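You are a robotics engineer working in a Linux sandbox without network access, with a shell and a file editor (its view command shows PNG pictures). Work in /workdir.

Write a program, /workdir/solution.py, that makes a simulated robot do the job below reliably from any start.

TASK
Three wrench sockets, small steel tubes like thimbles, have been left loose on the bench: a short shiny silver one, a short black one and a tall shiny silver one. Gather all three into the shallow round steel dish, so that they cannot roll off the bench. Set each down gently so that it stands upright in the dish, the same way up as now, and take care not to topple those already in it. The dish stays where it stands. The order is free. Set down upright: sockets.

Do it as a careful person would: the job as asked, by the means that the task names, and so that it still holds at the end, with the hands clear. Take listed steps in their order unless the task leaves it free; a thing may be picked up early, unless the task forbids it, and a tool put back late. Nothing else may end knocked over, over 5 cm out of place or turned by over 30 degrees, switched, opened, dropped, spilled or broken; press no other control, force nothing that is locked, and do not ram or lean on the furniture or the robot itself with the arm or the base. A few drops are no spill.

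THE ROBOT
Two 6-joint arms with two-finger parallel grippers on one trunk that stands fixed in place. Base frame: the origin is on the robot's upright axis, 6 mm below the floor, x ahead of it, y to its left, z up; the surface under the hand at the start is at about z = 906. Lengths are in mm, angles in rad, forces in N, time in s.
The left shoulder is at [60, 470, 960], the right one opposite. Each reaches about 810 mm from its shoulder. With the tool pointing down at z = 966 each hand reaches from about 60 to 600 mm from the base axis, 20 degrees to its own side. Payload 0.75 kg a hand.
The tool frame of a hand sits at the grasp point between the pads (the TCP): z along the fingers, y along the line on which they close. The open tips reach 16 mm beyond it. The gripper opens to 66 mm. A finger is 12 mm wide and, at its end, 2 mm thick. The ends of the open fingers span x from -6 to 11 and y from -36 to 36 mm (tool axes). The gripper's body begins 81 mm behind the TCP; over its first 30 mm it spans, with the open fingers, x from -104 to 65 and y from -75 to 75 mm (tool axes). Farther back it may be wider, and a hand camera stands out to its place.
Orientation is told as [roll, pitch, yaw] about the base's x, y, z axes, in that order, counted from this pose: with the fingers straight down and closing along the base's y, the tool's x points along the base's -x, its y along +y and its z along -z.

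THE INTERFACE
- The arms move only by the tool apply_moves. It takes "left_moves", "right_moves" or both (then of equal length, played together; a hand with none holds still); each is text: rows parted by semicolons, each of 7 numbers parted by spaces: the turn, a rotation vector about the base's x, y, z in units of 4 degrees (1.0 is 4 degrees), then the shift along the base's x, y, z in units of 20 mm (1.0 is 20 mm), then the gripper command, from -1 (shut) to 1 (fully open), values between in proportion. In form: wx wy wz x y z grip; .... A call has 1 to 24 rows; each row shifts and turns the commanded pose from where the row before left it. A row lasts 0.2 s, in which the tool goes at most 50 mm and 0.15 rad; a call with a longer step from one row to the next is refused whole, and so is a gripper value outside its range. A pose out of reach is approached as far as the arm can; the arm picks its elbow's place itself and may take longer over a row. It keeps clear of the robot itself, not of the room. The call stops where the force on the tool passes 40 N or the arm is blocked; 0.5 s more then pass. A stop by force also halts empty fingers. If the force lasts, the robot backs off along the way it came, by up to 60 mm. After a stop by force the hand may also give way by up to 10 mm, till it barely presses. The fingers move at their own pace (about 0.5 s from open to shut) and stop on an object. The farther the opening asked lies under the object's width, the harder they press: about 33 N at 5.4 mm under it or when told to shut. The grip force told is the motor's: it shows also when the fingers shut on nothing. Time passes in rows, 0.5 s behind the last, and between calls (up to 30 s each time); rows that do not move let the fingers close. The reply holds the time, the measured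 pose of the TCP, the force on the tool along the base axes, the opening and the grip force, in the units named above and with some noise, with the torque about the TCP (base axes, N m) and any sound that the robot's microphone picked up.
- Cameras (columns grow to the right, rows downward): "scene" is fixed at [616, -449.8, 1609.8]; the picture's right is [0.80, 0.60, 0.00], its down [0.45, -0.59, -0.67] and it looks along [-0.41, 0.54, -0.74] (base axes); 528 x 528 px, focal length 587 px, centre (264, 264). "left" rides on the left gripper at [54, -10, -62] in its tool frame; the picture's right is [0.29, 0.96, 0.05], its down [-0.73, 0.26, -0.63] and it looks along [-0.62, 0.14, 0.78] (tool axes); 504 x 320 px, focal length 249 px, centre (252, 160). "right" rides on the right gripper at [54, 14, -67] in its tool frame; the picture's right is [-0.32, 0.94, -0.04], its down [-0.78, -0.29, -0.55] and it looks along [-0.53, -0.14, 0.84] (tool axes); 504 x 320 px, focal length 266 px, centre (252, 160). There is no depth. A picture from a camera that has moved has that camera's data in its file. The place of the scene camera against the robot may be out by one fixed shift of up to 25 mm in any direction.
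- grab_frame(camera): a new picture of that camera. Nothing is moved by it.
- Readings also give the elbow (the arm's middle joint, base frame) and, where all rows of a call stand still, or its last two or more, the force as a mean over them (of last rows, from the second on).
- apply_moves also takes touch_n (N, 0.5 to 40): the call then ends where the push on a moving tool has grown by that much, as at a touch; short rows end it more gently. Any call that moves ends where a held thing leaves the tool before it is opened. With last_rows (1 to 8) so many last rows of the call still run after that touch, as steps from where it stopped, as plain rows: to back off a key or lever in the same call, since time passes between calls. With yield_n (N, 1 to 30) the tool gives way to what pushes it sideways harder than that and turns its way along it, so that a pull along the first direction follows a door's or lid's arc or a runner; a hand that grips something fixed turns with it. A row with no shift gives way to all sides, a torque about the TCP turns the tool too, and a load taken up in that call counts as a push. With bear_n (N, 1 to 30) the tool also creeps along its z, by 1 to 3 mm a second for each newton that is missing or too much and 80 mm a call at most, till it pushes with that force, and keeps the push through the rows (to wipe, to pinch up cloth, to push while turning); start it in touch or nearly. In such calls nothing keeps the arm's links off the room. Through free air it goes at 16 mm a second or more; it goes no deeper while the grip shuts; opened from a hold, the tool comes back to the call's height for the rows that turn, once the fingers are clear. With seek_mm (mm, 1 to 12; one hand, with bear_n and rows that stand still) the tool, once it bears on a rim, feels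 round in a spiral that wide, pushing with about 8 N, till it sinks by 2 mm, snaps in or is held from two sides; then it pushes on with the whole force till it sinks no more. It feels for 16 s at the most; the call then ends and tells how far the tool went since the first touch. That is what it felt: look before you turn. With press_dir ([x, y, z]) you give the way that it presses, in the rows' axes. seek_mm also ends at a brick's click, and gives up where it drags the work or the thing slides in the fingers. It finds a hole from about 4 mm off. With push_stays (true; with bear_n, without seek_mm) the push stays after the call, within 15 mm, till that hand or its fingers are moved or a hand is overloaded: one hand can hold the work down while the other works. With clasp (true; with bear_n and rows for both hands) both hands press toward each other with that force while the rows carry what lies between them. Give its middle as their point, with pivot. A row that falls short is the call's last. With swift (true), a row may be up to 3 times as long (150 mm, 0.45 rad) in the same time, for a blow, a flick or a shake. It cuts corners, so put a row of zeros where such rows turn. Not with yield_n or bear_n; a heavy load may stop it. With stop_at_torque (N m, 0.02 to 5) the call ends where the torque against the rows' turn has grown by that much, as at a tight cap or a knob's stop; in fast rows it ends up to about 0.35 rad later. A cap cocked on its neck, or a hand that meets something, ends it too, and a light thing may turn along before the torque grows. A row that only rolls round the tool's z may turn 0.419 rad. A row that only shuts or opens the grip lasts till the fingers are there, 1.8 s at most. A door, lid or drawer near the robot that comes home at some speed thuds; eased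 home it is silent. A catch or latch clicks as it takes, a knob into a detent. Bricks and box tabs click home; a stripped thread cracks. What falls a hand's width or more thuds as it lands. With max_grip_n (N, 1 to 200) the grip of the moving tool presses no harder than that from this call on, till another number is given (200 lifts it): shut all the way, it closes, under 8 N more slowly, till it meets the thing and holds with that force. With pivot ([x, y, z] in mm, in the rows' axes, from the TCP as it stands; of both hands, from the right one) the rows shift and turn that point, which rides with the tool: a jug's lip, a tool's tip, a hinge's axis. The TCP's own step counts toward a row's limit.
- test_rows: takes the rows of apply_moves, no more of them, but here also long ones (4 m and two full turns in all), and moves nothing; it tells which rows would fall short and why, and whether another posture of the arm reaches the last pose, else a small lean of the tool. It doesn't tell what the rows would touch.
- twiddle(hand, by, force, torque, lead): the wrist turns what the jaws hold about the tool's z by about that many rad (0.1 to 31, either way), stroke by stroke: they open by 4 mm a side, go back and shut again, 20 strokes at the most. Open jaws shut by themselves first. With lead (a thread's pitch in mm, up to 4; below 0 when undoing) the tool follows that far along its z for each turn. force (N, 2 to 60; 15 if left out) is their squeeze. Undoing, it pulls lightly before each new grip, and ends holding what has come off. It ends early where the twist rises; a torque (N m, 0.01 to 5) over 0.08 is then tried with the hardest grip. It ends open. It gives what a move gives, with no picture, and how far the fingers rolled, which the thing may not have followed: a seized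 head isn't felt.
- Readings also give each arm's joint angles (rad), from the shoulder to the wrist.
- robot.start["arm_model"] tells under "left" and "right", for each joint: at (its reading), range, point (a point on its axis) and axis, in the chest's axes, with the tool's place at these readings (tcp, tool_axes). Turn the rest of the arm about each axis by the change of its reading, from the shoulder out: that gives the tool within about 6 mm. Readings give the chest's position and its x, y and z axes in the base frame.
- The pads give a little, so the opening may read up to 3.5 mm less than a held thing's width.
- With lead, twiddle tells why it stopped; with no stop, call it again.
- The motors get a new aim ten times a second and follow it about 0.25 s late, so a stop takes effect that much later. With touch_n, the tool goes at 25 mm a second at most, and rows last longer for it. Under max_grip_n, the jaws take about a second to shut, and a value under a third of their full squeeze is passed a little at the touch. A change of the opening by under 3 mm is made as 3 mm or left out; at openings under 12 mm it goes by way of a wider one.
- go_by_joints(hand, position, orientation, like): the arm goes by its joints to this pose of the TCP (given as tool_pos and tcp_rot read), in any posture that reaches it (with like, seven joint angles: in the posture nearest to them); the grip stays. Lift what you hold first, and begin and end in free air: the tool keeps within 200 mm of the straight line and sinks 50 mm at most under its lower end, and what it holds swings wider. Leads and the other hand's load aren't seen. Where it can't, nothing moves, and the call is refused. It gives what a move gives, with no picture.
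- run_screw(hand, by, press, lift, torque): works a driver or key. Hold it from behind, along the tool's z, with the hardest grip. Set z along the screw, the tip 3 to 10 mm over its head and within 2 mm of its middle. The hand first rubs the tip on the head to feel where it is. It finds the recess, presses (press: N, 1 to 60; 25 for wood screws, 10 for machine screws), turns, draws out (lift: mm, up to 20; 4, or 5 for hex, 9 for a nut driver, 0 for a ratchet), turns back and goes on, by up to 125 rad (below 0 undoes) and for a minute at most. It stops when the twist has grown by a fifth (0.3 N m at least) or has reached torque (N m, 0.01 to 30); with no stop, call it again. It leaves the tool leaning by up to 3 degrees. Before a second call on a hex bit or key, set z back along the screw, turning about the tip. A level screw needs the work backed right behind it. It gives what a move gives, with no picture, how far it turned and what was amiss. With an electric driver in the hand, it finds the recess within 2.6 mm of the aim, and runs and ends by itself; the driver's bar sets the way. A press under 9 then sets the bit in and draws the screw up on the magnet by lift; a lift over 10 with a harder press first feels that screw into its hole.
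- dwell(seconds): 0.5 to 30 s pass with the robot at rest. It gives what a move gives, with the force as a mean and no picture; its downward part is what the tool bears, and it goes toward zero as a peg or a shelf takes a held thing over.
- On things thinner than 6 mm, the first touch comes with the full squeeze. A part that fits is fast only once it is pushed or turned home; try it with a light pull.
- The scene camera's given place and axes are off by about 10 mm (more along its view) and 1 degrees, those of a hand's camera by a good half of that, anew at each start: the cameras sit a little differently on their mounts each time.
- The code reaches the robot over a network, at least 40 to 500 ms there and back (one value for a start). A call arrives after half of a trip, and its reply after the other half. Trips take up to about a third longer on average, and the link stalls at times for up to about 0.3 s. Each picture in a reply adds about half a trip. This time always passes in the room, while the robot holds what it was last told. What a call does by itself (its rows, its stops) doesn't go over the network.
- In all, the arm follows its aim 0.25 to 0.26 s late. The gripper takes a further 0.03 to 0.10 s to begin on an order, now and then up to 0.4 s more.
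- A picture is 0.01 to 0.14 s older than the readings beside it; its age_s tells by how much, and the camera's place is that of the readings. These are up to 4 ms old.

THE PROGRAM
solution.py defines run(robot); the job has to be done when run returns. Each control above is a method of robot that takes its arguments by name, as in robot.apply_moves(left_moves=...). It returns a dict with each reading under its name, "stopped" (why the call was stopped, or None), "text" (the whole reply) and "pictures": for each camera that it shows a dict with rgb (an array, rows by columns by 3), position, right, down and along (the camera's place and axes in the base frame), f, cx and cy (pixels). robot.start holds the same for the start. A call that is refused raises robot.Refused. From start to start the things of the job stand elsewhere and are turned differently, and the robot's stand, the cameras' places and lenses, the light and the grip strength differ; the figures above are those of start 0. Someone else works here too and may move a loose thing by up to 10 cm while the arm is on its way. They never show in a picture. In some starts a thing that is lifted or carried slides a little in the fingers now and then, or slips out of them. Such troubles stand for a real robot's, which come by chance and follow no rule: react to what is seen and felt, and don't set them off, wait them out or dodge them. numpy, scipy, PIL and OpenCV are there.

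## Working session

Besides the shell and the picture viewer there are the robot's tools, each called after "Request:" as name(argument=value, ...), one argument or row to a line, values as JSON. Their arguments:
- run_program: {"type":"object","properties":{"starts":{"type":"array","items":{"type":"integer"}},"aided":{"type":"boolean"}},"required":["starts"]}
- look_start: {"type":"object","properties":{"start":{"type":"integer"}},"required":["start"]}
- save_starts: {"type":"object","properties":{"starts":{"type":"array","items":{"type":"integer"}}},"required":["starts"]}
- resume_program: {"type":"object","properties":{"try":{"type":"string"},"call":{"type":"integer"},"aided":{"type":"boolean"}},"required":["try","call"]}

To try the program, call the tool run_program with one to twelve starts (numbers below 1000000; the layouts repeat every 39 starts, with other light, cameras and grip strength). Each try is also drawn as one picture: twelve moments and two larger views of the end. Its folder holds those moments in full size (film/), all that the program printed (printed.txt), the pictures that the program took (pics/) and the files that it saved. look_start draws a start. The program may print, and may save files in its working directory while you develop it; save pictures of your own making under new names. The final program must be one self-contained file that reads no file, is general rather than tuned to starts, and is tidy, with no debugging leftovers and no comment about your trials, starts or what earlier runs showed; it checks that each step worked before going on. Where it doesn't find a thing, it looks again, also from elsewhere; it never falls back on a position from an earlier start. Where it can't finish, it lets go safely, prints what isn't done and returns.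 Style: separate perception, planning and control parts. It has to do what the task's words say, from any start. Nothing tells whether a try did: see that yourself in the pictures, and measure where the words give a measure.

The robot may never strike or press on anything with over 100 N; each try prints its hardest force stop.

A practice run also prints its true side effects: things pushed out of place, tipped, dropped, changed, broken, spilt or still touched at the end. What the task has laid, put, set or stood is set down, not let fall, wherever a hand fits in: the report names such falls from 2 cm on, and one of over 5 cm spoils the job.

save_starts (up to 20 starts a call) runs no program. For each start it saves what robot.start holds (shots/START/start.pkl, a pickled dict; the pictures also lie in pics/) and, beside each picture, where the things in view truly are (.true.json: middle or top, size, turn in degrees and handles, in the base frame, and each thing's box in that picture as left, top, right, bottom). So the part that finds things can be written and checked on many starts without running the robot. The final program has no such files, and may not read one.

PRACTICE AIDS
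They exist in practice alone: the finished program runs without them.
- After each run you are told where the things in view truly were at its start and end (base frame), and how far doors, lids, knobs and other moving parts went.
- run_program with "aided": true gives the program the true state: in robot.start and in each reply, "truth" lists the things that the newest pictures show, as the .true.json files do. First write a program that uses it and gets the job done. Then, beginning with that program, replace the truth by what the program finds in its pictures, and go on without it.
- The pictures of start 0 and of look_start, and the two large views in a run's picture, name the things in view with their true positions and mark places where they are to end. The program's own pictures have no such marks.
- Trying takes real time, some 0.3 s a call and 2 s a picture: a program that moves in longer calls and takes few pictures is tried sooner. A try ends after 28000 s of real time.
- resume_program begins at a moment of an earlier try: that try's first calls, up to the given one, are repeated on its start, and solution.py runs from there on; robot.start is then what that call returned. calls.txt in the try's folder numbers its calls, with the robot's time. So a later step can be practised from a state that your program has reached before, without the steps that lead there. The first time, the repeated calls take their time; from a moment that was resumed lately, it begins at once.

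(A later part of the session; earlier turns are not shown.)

```bash
cd /workdir && cat > tmp/tr.py <<'E'
import pickle,json,numpy as np,cv2,glob,os
for i in sorted(int(os.path.basename(p)) for p in glob.glob('shots/*')):
    if i<9: continue
    d=pickle.load(open(f'shots/{i}/start.pkl','rb'))
    t=json.load(open(f'shots/{i}/pics/000_scene.true.json'))['things']
    print(i,'L',d['left_tool_pos'],'R',d['right_tool_pos'],'cam',d['pictures']['scene']['position'],d['pictures']['scene']['f'],d['pictures']['left']['f'],d['pictures']['right']['f'])
    print('    ',[(o['name'][:9],[int(x) for x in o['centre']],o.get('size') if 'socket' not in o['name'] else '') for o in t])
ims=[]
for i in range(10):
    d=pickle.load(open(f'shots/{i}/start.pkl','rb'))['pictures']
    ims+= [d['right']['rgb'],d['left']['rgb']]
print(set(i.shape for i in ims))
m=np.vstack([np.hstack(ims[r*4:r*4+4]) for r in range(5)])
cv2.imwrite(f'tmp/h.png',m[:,:,::-1])
E
python3 tmp/tr.py
```

```text
9 L [317.2, 730.7, 1098.8] R [265.9, -116.6, 1111.9] cam [ 411.1  780.8 1836.9] 725.3 303.0 262.9
     [('21 mm soc', [509, 165, 914], ''), ('parts dis', [501, 46, 913], [153.0, 149.0, 32.0]), ('22 mm imp', [403, -215, 914], ''), ('24 mm dee', [348, 62, 929], ''), ('shop spon', [543, 948, 914], None), ('tool batt', [646, -264, 929], [75.0, 115.0, 64.0])]
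10 L [288.9, 205.9, 1113.9] R [279.9, -77.7, 1112.6] cam [ 629.7  510.9 1618.7] 662.7 267.9 304.5
     [('21 mm soc', [463, 241, 916], ''), ('parts dis', [555, 102, 915], [156.0, 152.0, 33.0]), ('22 mm imp', [579, -43, 916], ''), ('24 mm dee', [419, 82, 931], '')]
11 L [311.6, 169.4, 1122.2] R [280.7, -76.2, 1120.7] cam [ 881.8  115.6 1592.1] 583.9 268.8 294.6
     [('21 mm soc', [591, 160, 924], ''), ('parts dis', [506, 54, 923], [157.0, 153.0, 33.0]), ('22 mm imp', [474, -127, 924], ''), ('24 mm dee', [369, 82, 939], ''), ('tool batt', [669, -189, 939], [75.0, 115.0, 64.0])]
12 L [307.6, 177.4, 1122.9] R [264.9, -119.2, 1123.3] cam [ 800.4 -749.3 1700. ] 725.3 294.1 256.3
     [('21 mm soc', [474, 175, 926], ''), ('parts dis', [390, -6, 924], [150.0, 146.0, 31.0]), ('22 mm imp', [538, -140, 926], ''), ('24 mm dee', [416, 139, 940], ''), ('tool batt', [648, -142, 940], [75.0, 115.0, 64.0])]
13 L [286.1, 209.5, 1157.0] R [285.2, -55.5, 1111.3] cam [ 654.5  401.9 1617.4] 614.3 308.5 274.2
     [('21 mm soc', [397, 286, 915], ''), ('parts dis', [502, 65, 913], [146.0, 142.0, 30.0]), ('22 mm imp', [448, -122, 915], ''), ('24 mm dee', [345, 194, 929], ''), ('tool batt', [660, -201, 929], [75.0, 115.0, 64.0])]
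14 L [293.0, 200.3, 1115.1] R [288.7, -36.3, 1110.7] cam [ 949.4 -461.2 1820.6] 725.3 264.7 249.0
     [('21 mm soc', [402, 169, 917], ''), ('parts dis', [526, 152, 916], [157.0, 153.0, 33.0]), ('22 mm imp', [452, -106, 917], ''), ('24 mm dee', [313, 52, 931], ''), ('tool batt', [664, -48, 931], [75.0, 115.0, 64.0]), ('radiator ', [658, 100, 906], [78.0, 57.0, 14.0])]
15 L [271.0, 103.9, 1139.5] R [314.0, -164.2, 1116.8] cam [ 627.4  563.2 1425.6] 675.0 288.9 271.1
     [('21 mm soc', [512, 155, 920], ''), ('parts dis', [545, -109, 918], [145.0, 141.0, 30.0]), ('22 mm imp', [517, -241, 920], ''), ('24 mm dee', [455, 89, 935], ''), ('tool batt', [643, -341, 935], [75.0, 115.0, 64.0]), ('tool batt', [695, -219, 935], [75.0, 115.0, 64.0]), ('radiator ', [691, -39, 910], [78.0, 57.0, 14.0])]
16 L [279.7, 77.0, 1114.3] R [308.5, -175.0, 1135.6] cam [ 936.2  109.6 1528.5] 634.7 283.7 311.3
     [('21 mm soc', [405, 125, 917], ''), ('parts dis', [493, -77, 916], [155.0, 151.0, 32.0]), ('22 mm imp', [560, -208, 917], ''), ('24 mm dee', [349, -80, 931], ''), ('tool batt', [676, -297, 931], [75.0, 115.0, 64.0]), ('tool batt', [696, -146, 931], [75.0, 115.0, 64.0])]
17 L [277.0, 87.9, 1119.1] R [261.8, -124.7, 1120.6] cam [ 768.   183.1 1658.3] 529.8 294.0 310.0
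     [('21 mm soc', [457, 112, 922], ''), ('parts dis', [471, -49, 921], [154.0, 150.0, 32.0]), ('22 mm imp', [580, -247, 922], ''), ('24 mm dee', [361, -19, 937], ''), ('tool batt', [652, -125, 937], [75.0, 115.0, 64.0])]
18 L [258.7, 132.3, 1145.5] R [273.0, -98.9, 1106.6] cam [ 657.9 -347.5 1682.5] 602.6 273.5 306.9
     [('21 mm soc', [411, 188, 910], ''), ('parts dis', [511, 32, 910], [161.0, 157.0, 34.0]), ('22 mm imp', [579, -159, 910], ''), ('24 mm dee', [337, -42, 925], '')]
19 L [284.5, 212.0, 1162.8] R [279.6, -77.0, 1115.5] cam [ 936.9 -203.  1436.4] 615.5 286.3 260.1
     [('21 mm soc', [442, 250, 918], ''), ('parts dis', [532, 51, 916], [147.0, 144.0, 31.0]), ('22 mm imp', [448, -90, 918], ''), ('24 mm dee', [381, 214, 933], '')]
{(320, 504, 3)}
```

View /workdir/tmp/h.png

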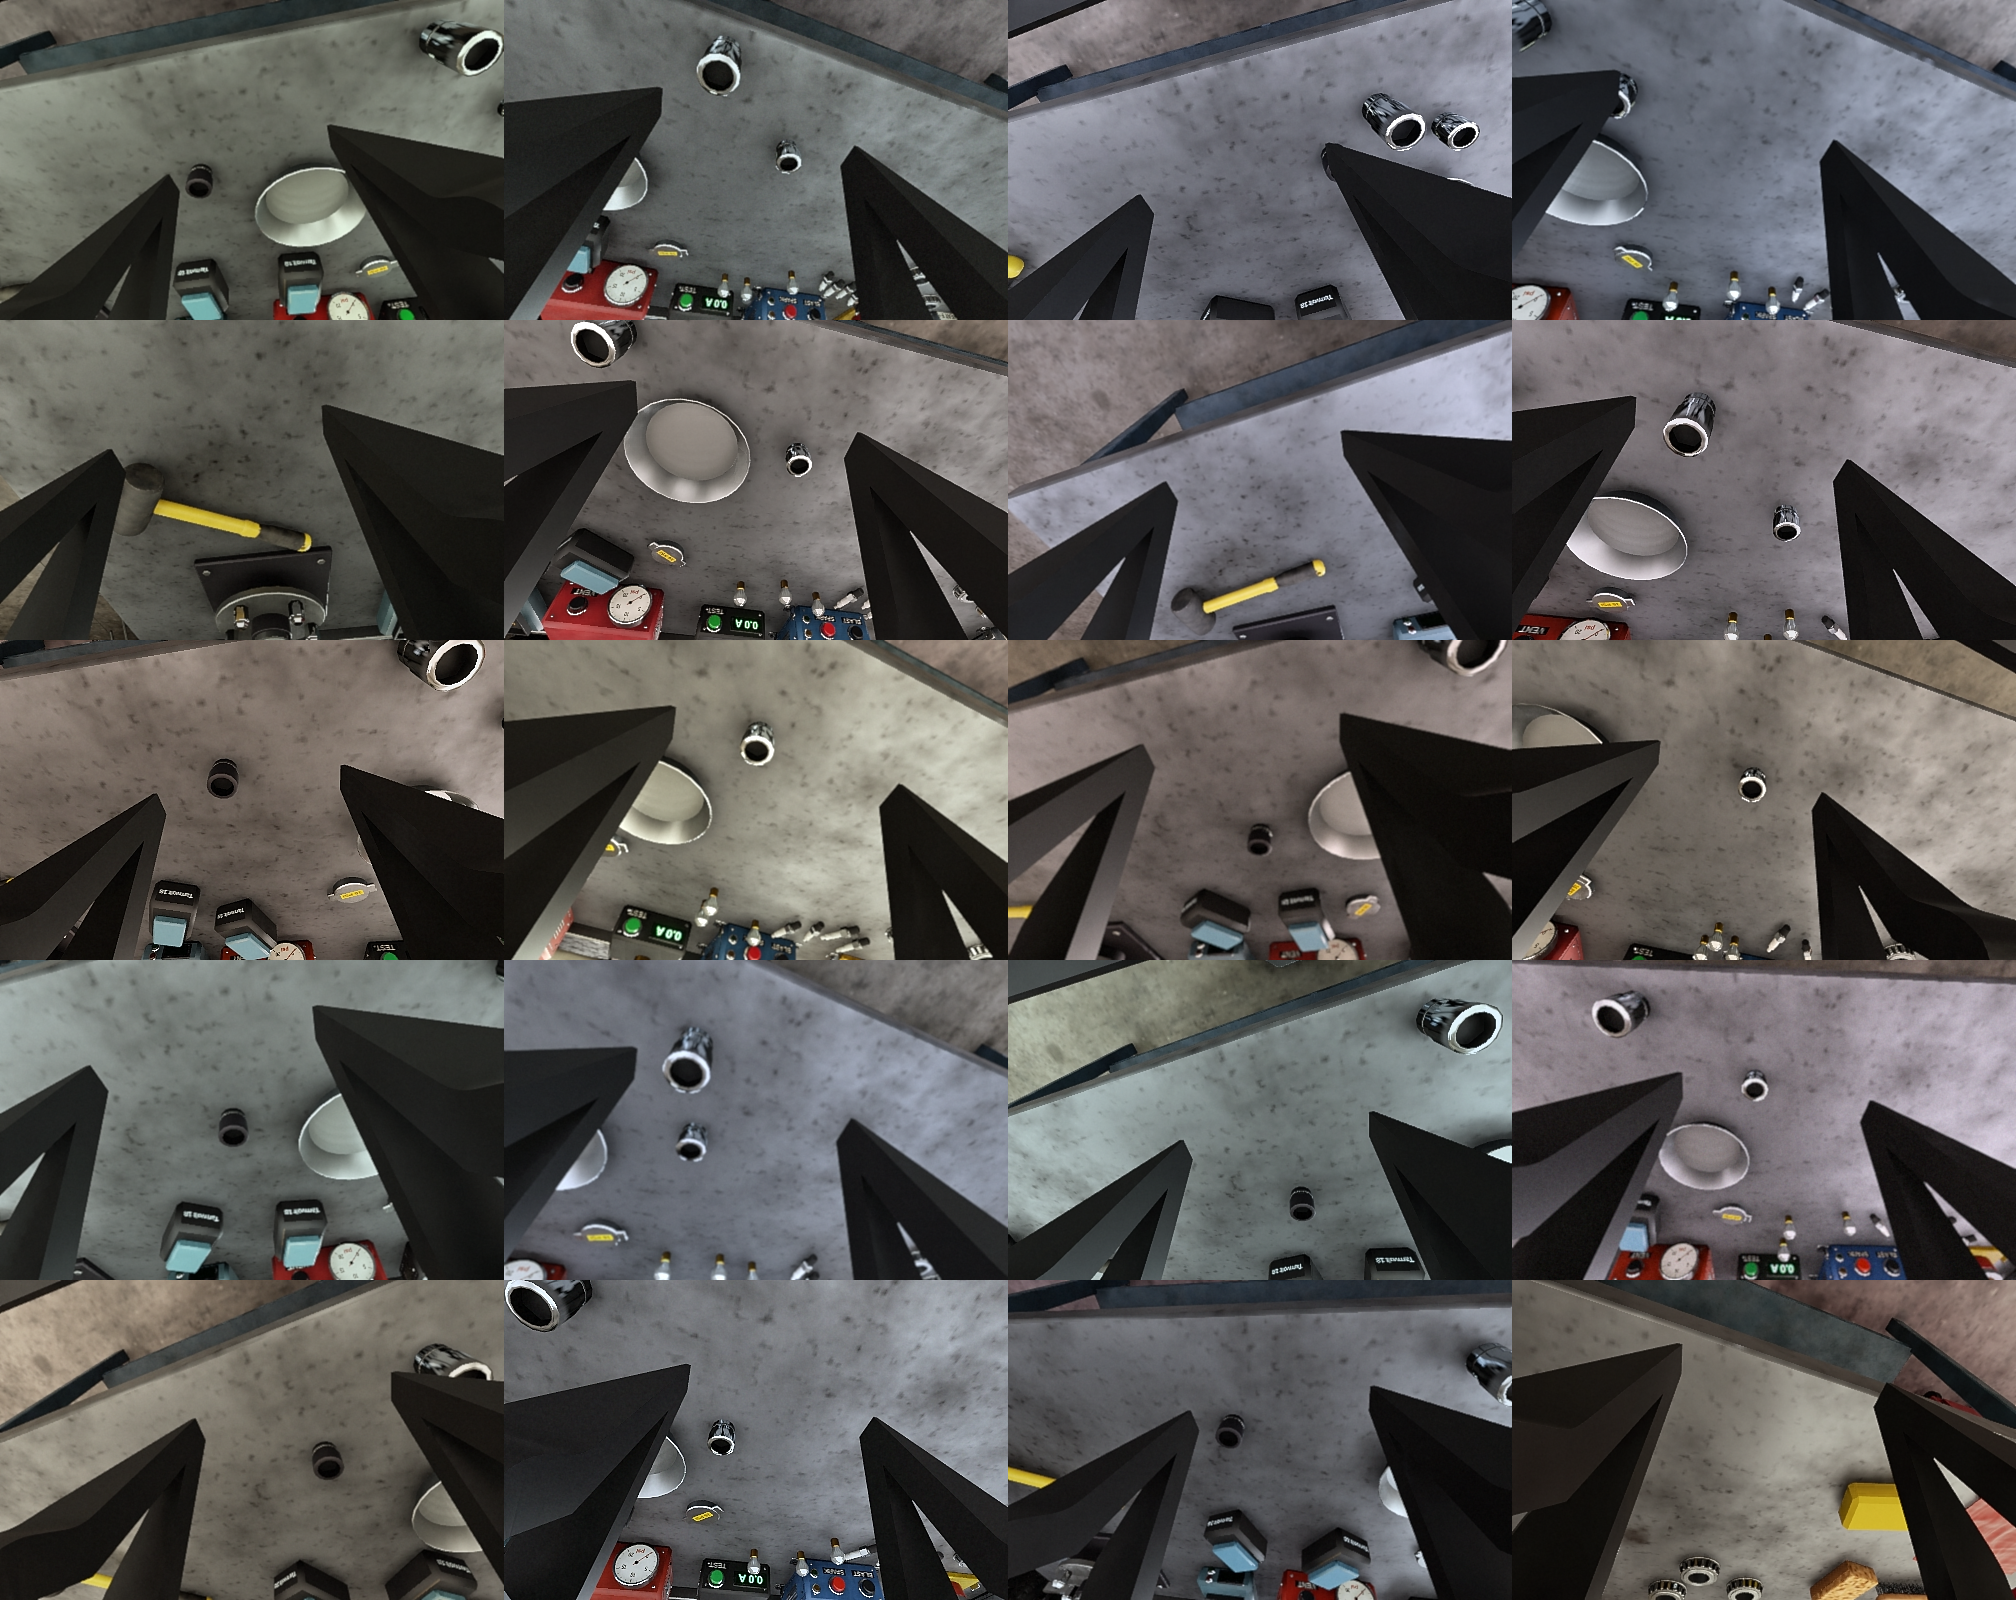

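```bash
cd /workdir && cat > tmp/reach.py <<'E'
import pickle,json,numpy as np,cv2
from scipy.spatial.transform import Rotation as Ro
for i in range(20):
    d=pickle.load(open(f'shots/{i}/start.pkl','rb'))
    t={o['name']:o for o in json.load(open(f'shots/{i}/pics/000_scene.true.json'))['things']}
    s=f'{i:2d} '
    for n in ['parts dish','21 mm socket','24 mm deep socket','22 mm impact socket']:
        c=np.array(t[n]['centre'][:2]); s+=f"{n[:5]} L{np.linalg.norm(c-[60,470]):.0f} R{np.linalg.norm(c-[60,-470]):.0f} d{np.linalg.norm(c-t['parts dish']['centre'][:2]):.0f}| "
    for h in ['left','right']:
        R=Ro.from_euler('xyz',d[h+'_tcp_rot']).as_matrix()@np.diag([-1,1,-1]);p=d['pictures'][h]
        s+=str(np.round(R.T@(p['position']-d[h+'_tool_pos'])))+str(np.round(R.T@p['along'],2))
    print(s)
tiles=[]
for i in [4,5,15,19,8]:
    d=pickle.load(open(f'shots/{i}/start.pkl','rb'))
    t={o['name']:o for o in json.load(open(f'shots/{i}/pics/000_scene.true.json'))['things']}
    im=cv2.copyMakeBorder(d['pictures']['scene']['rgb'],100,100,100,100,0);row=[]
    for n,w in [('parts dish',80),('21 mm socket',40),('24 mm deep socket',40),('22 mm impact socket',40)]:
        b=t[n]['box'];cx,cy=(b[0]+b[2])//2+100,(b[1]+b[3])//2+100
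        row.append(cv2.resize(im[cy-w:cy+w,cx-w:cx+w],(280,280),interpolation=cv2.INTER_CUBIC))
    tiles.append(np.vstack(row))
cv2.imwrite('tmp/z.png',np.hstack(tiles)[:,:,::-1])
E
python3 tmp/reach.py
```

```text
 0 parts L686 R605 d0| 21 mm L446 R756 d268| 24 mm L451 R618 d243| 22 mm L751 R452 d160| [ 54. -11. -62.][-0.62  0.14  0.78][ 54.  14. -66.][-0.53 -0.15  0.84]
 1 parts L621 R721 d0| 21 mm L504 R676 d130| 24 mm L531 R590 d175| 22 mm L602 R568 d158| [ 51.  -9. -62.][-0.59  0.22  0.77][ 53.  18. -63.][-0.53 -0.11  0.84]
 2 parts L481 R751 d0| 21 mm L399 R869 d141| 24 mm L451 R624 d148| 22 mm L657 R529 d259| [ 51.  -9. -66.][-0.62  0.12  0.78][ 45.  16. -63.][-0.64 -0.11  0.76]
 3 parts L631 R777 d0| 21 mm L466 R874 d202| 24 mm L450 R707 d200| 22 mm L619 R566 d212| [ 55. -10. -66.][-0.61  0.2   0.77][ 44.  17. -62.][-0.51 -0.14  0.85]
 4 parts L599 R729 d0| 21 mm L443 R742 d156| 24 mm L459 R607 d217| 22 mm L673 R483 d249| [ 51. -17. -62.][-0.65  0.12  0.75][ 52.   8. -63.][-0.58 -0.1   0.81]
 5 parts L592 R682 d0| 21 mm L404 R831 d230| 24 mm L440 R622 d190| 22 mm L725 R606 d150| [ 52.  -8. -68.][-0.55  0.16  0.82][ 44.  13. -64.][-0.63 -0.15  0.76]
 6 parts L626 R691 d0| 21 mm L491 R798 d170| 24 mm L419 R725 d207| 22 mm L703 R552 d155| [ 48.  -8. -63.][-0.54  0.16  0.83][ 50.  18. -67.][-0.66 -0.11  0.75]
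 7 parts L554 R779 d0| 21 mm L402 R766 d154| 24 mm L462 R599 d231| 22 mm L716 R594 d245| [ 54. -12. -64.][-0.56  0.1   0.82][ 57.  12. -66.][-0.52 -0.19  0.83]
 8 parts L626 R735 d0| 21 mm L506 R786 d132| 24 mm L528 R580 d202| 22 mm L671 R537 d200| [ 52. -14. -64.][-0.63  0.16  0.76][ 53.  10. -61.][-0.53 -0.2   0.82]
 9 parts L612 R679 d0| 21 mm L543 R778 d119| 24 mm L499 R605 d154| 22 mm L766 R427 d279| [ 45. -17. -64.][-0.63  0.18  0.75][ 51.  10. -61.][-0.59 -0.21  0.78]
10 parts L617 R756 d0| 21 mm L464 R817 d167| 24 mm L529 R658 d137| 22 mm L730 R672 d147| [ 46. -18. -66.][-0.55  0.09  0.83][ 53.  19. -66.][-0.63 -0.19  0.75]
11 parts L610 R688 d0| 21 mm L615 R824 d136| 24 mm L496 R633 d140| 22 mm L727 R538 d184| [ 51. -14. -64.][-0.64  0.13  0.75][ 53.  11. -64.][-0.59 -0.2   0.78]
12 parts L579 R569 d0| 21 mm L508 R766 d200| 24 mm L486 R705 d147| 22 mm L775 R581 d200| [ 48. -12. -66.][-0.62  0.12  0.77][ 51.  17. -67.][-0.63 -0.12  0.76]
13 parts L599 R694 d0| 21 mm L384 R828 d245| 24 mm L397 R723 d203| 22 mm L708 R521 d195| [ 43. -15. -62.][-0.59  0.2   0.78][ 51.  12. -62.][-0.64 -0.1   0.76]
14 parts L564 R777 d0| 21 mm L456 R725 d125| 24 mm L489 R580 d235| 22 mm L697 R535 d268| [ 46. -18. -63.][-0.57  0.09  0.81][ 48.  13. -62.][-0.64 -0.12  0.76]
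15 parts L755 R605 d0| 21 mm L551 R771 d266| 24 mm L549 R684 d217| 22 mm L845 R511 d135| [ 51. -17. -64.][-0.53  0.1   0.84][ 48.  16. -63.][-0.64 -0.17  0.75]
16 parts L698 R585 d0| 21 mm L488 R688 d220| 24 mm L621 R485 d144| 22 mm L842 R564 d147| [ 50. -13. -65.][-0.64  0.11  0.76][ 49.  11. -63.][-0.52 -0.18  0.84]
17 parts L662 R588 d0| 21 mm L535 R705 d162| 24 mm L574 R542 d114| 22 mm L886 R566 d226| [ 54. -19. -65.][-0.57  0.12  0.81][ 51.  20. -64.][-0.6  -0.17  0.78]
18 parts L629 R675 d0| 21 mm L450 R746 d185| 24 mm L582 R510 d189| 22 mm L815 R605 d203| [ 46. -15. -62.][-0.55  0.1   0.83][ 45.  17. -65.][-0.55 -0.14  0.82]
19 parts L631 R703 d0| 21 mm L441 R815 d218| 24 mm L411 R756 d222| 22 mm L681 R543 d164| [ 51. -20. -64.][-0.6   0.18  0.78][ 53.  15. -62.][-0.52 -0.14  0.84]
```

View /workdir/tmp/z.png

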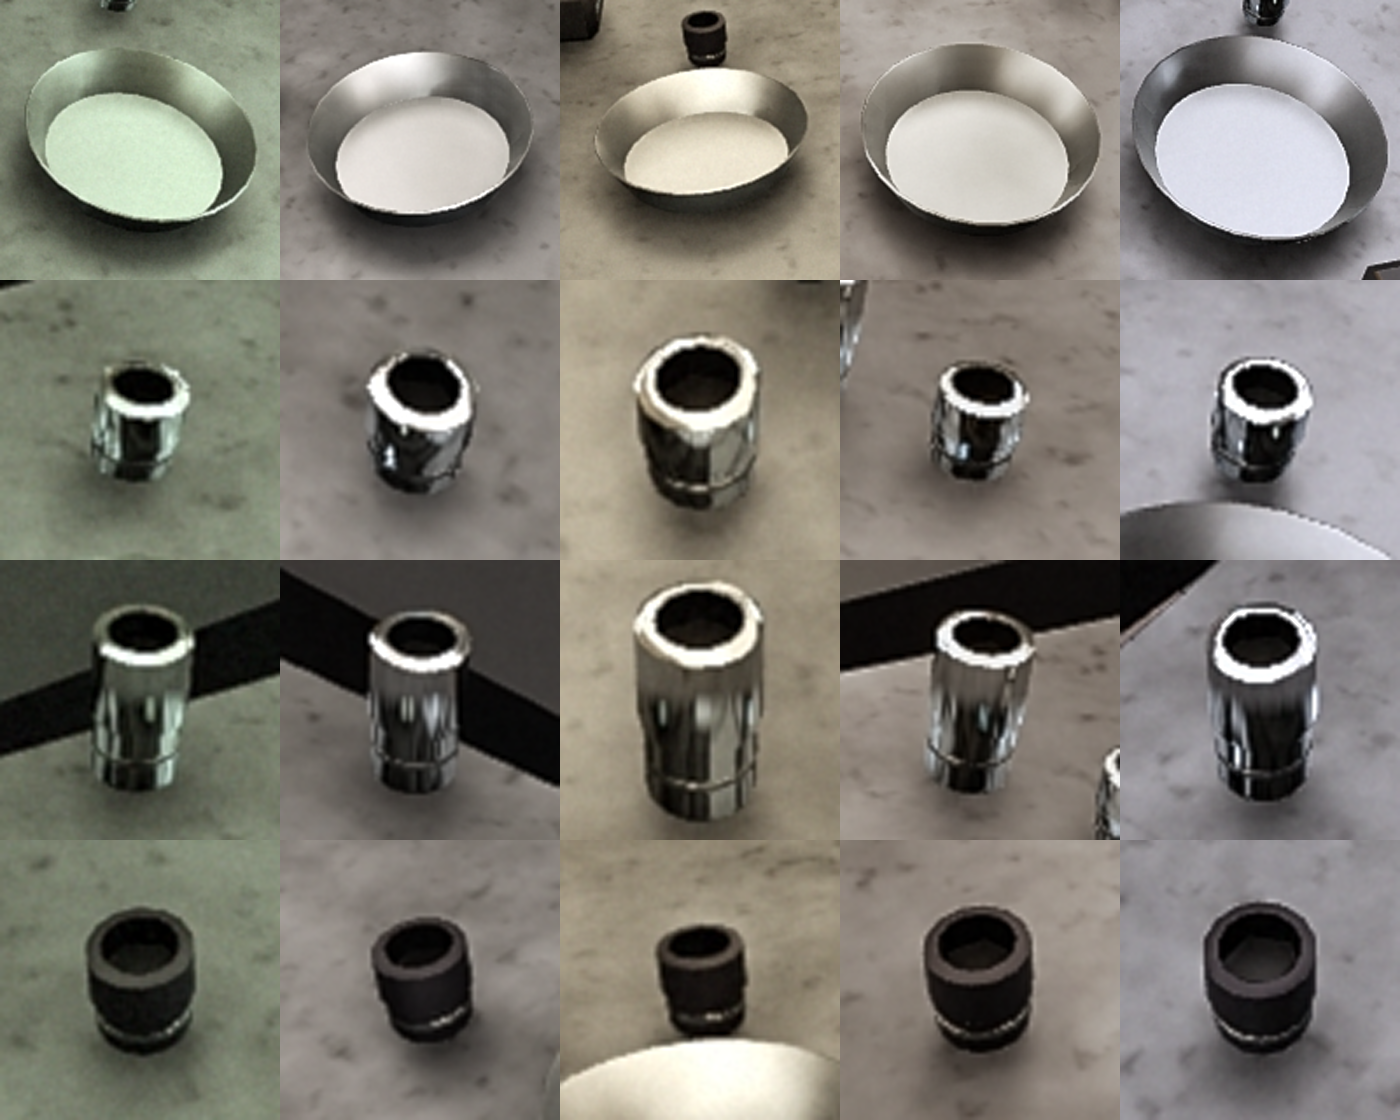

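```bash
cd /workdir && cat > tmp/explib.py <<'E'
import numpy as np, pickle, time
from scipy.spatial.transform import Rotation as Ro
R0=np.diag([-1.,1,-1])
LOG=[]
def pose(r,h): return np.array(r[h+'_tool_pos']), Ro.from_euler('xyz',r[h+'_tcp_rot']).as_matrix()@R0
def ori(az,lean):
    # camera side (tool +x) towards az; fingers lean towards az by lean
    return Ro.from_euler('z',az+np.pi).as_matrix()@Ro.from_euler('y',lean).as_matrix()@R0
class Arm:
    def __init__(s,robot,h):
        s.r=robot;s.h=h;s.last=robot.start;s.p,s.R=pose(s.last,h);s.g=1
    def rec(s,tag,r):
        LOG.append((tag,s.h,s.p.copy(),s.R.copy(),r))
        if s.h+'_tool_pos' in r:
            s.last=r;p,R=pose(r,s.h)
            print(f"{tag:12s} t={r['time_s']:.1f} p={np.round(p,1)} e={np.round(p-s.p,1)} er={np.round(np.degrees(Ro.from_matrix(R@s.R.T).as_rotvec()),1)} F={r[s.h+'_ft_force']} w={r[s.h+'_gripper_width']} g={r[s.h+'_grasp_force']} q={r[s.h+'_joint angles']} st={r['stopped']} pics={list(r.get('pictures') or [])}")
    def go(s,p=None,R=None,g=None,step=30,tag='go',still=0,**kw):
        p=s.p if p is None else np.array(p,float);R=s.R if R is None else R
        if g is not None:s.g=g
        d=p-s.p;w=Ro.from_matrix(R@s.R.T).as_rotvec()
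        n=max(1,int(np.ceil(max(np.linalg.norm(d)/step,np.linalg.norm(w)/0.14))))
        rows=[list(np.degrees(w)/4/n)+list(d/20/n)+[s.g]]*n+[[0]*6+[s.g]]*still
        s.p,s.R=p,R
        for i in range(0,len(rows),24):
            r=s.r.apply_moves(**{s.h+'_moves':';'.join(' '.join(f'{x:.5f}' for x in row) for row in rows[i:i+24])},**kw)
        s.rec(tag,r);return r
    def pic(s,cam=None,tag='pic'):
        r=s.r.grab_frame(camera=cam or s.h);s.rec(tag,r);return r
def truth(r): return {o['name'][:2]:o for o in r['truth']}
def save(): pickle.dump(LOG,open('log.pkl','wb'))
E
cat tmp/explib.py > solution.py; cat >> solution.py <<'E'
def run(robot):
  try:
    T=truth(robot.start);print(T)
    a=Arm(robot,'right');a.rec('start',robot.start)
    r=a.go(tag='still');print(r['text']);print(r.keys())
    a.go(tag='still')
    c=np.array(T['22']['centre']);zt=T['22']['foot_top_z'][0]
    az=np.arctan2(c[1]+470,c[0]-60)+np.radians(20)
    R=ori(az,np.radians(25))
    a.go([c[0],c[1],zt+200],R,tag='over')
    r=a.pic();print(r['text']);print(r.keys(),r.get('truth'))
    a.pic('scene');a.pic('left')
    a.go(tag='still')
    a.go([c[0],c[1],zt+100],tag='h100');a.pic()
    for d in [(2,0,0),(2,0,0),(2,0,0),(-2,0,0),(-2,0,0),(-2,0,0),(0,2,0),(0,2,0),(0,2,0),(0,-2,0),(0,-2,0),(0,-2,0),(0,0,2),(0,0,2),(0,0,2),(0,0,-2),(0,0,-2),(0,0,-2)]:
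        a.go(a.p+d,tag=str(d))
    a.go([c[0],c[1],zt+70],tag='h70');r=a.pic()
    c=np.array(truth(r)['22']['centre'])
    e=pose(a.last,'right')[0]-a.p
    a.go(np.array([c[0],c[1],zt+60])-e,tag='h60');a.pic()
    a.go(np.array([c[0],c[1],zt+26])-e,tag='h26',step=10);a.pic();a.pic('scene')
    a.go(g=-1,tag='close');r=a.pic();print(truth(r)['22'])
    a.go(a.p+[0,0,60],tag='lift',step=15);r=a.pic();print(truth(r)['22'])
    d=np.array(truth(r).get('pa',T['pa'])['centre'])
    az=np.arctan2(d[1]+470,d[0]-60)+np.radians(20)
    R=ori(az,np.radians(25))
    a.go([d[0],d[1],zt+95],R,tag='dish',step=20);r=a.pic();print(truth(r)['22']);a.pic('scene');a.pic('left')
    for i in range(16):
        a.go(a.p+[0,0,-5],tag='down')
        if i%4==3: r=a.pic();print(truth(r)['22'])
    a.go(g=0.5,tag='open');r=a.pic();print(truth(r)['22'])
    a.go(a.p+[0,0,80],tag='up',step=10);r=a.pic();print(truth(r)['22'])
    for g in [1,0.5,0,-0.5,-1]:
        a.go(g=g,tag='grip');a.pic()
  finally: save()
E
```

```text
(no output)
```

Request:
run_program(
  starts=[0],
  aided=true,
)

```text
start 0: the program ran to its end; ended at 62 s after 76 calls; force stops 0; side effects: none; picture: runs/002_start0/film.png
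truly, at the start (base frame, mm): 21 mm socket middle [414.0, 198.0, 923.0], turned 100.0 degrees; parts dish middle [501.0, -56.0, 923.0], turned 171.0 degrees; 22 mm impact socket middle [416.0, -191.0, 924.0], turned -158.0 degrees; 24 mm deep socket middle [311.0, 95.0, 938.0], turned 83.0 degrees
truly, at the end (base frame, mm): 21 mm socket middle [414.0, 198.0, 923.0], turned 100.0 degrees; parts dish middle [501.0, -56.0, 923.0], turned 171.0 degrees; 22 mm impact socket middle [498.0, -54.0, 928.0], turned -153.0 degrees; 24 mm deep socket middle [311.0, 95.0, 938.0], turned 83.0 degrees; tool battery middle [689.0, -96.0, 938.0], turned -99.0 degrees; radiator cap middle [720.0, 52.0, 913.0], turned -76.0 degrees; vent button middle [788.0, -112.0, 966.0], slid to -0.0 (shut 0.0, open 4.0); radiator cap tester middle [884.0, -75.0, 969.0], turned -98.0 degrees; tail lamp bulb middle [810.0, 185.0, 931.0], turned -130.0 degrees; bulb test button middle [871.0, 107.0, 950.0], slid to -0.0 (shut 0.0, open 4.0); tail lamp bulb middle [815.0, 239.0, 931.0], turned -97.0 degrees
truly, parts that move: vent button slides from 0 (shut) to 4 (open) mm: -0 at the start, -0 to -0 on the way, -0 at the end; bulb test button slides from 0 (shut) to 4 (open) mm: -0 at the start, -0 to -0 on the way, -0 at the end
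 35.0], 'yaw': -154.0, 'tilt': 1, 'foot_top_z': [919.0, 954.0]}
down         t=48.3 p=[498.4 -59.4 938.8] e=[-2.6 -3.4  2.8] er=[-1.6  0.1 -0.6] F=[2.9, 2.9, 4.2] w=31.4 g=32.6 q=[0.707, 0.648, 0.0, 1.063, 0.162, 1.051, 2.698] st=None pics=[]
down         t=49.2 p=[499.4 -58.7 935.5] e=[-1.6 -2.7  4.5] er=[-1.5 -0.  -0.7] F=[5.9, 4.2, 8.4] w=31.4 g=33.1 q=[0.707, 0.651, 0.0, 1.068, 0.164, 1.037, 2.698] st=None pics=[]
down         t=50.1 p=[500.1 -57.4 935.3] e=[-0.9 -1.4  9.3] er=[-0.9 -0.4 -0.7] F=[10.2, 8.4, 14.5] w=31.4 g=32.7 q=[0.705, 0.648, 0.0, 1.077, 0.168, 1.019, 2.695] st=None pics=[]
down         t=51.0 p=[500.5 -57.  935.3] e=[-0.5 -1.  14.3] er=[-0.5 -0.8 -0.8] F=[9.3, 7.6, 16.9] w=31.4 g=33.0 q=[0.705, 0.644, 0.0, 1.087, 0.169, 1.004, 2.691] st=None pics=[]
{'name': '22 mm impact socket', 'centre': [498.0, -54.0, 928.0], 'size': [34.0, 34.0, 35.0], 'yaw': -154.0, 'tilt': 1, 'foot_top_z': [910.0, 946.0]}
open         t=52.3 p=[500.  -58.1 930.8] e=[-1.  -2.1  9.8] er=[-0.7 -0.5 -0.6] F=[4.3, 3.6, 10.3] w=49.0 g=0.2 q=[0.703, 0.648, 0.0, 1.094, 0.175, 1.002, 2.686] st=None pics=[]
{'name': '22 mm impact socket', 'centre': [498.0, -54.0, 928.0], 'size': [34.0, 34.0, 35.0], 'yaw': -154.0, 'tilt': 0, 'foot_top_z': [911.0, 945.0]}
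up           t=54.9 p=[498.2 -59.3 989.7] e=[ -2.8  -3.3 -11.3] er=[-2.1  1.  -0.1] F=[-9.3, -9.5, -7.2] w=49.2 g=0.0 q=[0.703, 0.649, 0.0, 0.885, 0.157, 1.243, 2.721] st=None pics=[]
{'name': '22 mm impact socket', 'centre': [498.0, -54.0, 928.0], 'size': [34.0, 34.0, 35.0], 'yaw': -153.0, 'tilt': 0, 'foot_top_z': [911.0, 945.0]}
grip         t=56.3 p=[499.  -59.7 994.5] e=[-2.  -3.7 -6.5] er=[-2.1  0.9 -0.5] F=[-13.2, -11.4, -7.1] w=65.9 g=0.0 q=[0.703, 0.649, 0.0, 0.869, 0.152, 1.255, 2.73] st=None pics=[]
grip         t=57.7 p=[499.4 -59.5 992.9] e=[-1.6 -3.5 -8.1] er=[-2.1  0.8 -0.6] F=[12.3, 9.6, 4.1] w=50.0 g=0.1 q=[0.703, 0.649, 0.0, 0.874, 0.152, 1.246, 2.73] st=None pics=[]
grip         t=59.0 p=[498.8 -59.3 995. ] e=[-2.2 -3.3 -6. ] er=[-2.1  0.7 -0.5] F=[-11.1, -9.3, -5.0] w=33.1 g=0.1 q=[0.705, 0.649, 0.0, 0.867, 0.15, 1.255, 2.731] st=None pics=[]
grip         t=60.2 p=[498.8 -59.5 995. ] e=[-2.2 -3.5 -6. ] er=[-2.2  0.7 -0.6] F=[-13.4, -12.3, -6.8] w=16.9 g=0.1 q=[0.705, 0.649, 0.0, 0.867, 0.148, 1.255, 2.733] st=None pics=[]
grip         t=61.6 p=[498.9 -59.7 995. ] e=[-2.1 -3.7 -6. ] er=[-2.3  0.6 -0.6] F=[-14.0, -12.1, -7.7] w=0.0 g=25.9 q=[0.705, 0.649, 0.0, 0.867, 0.147, 1.257, 2.733] st=None pics=[]
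```

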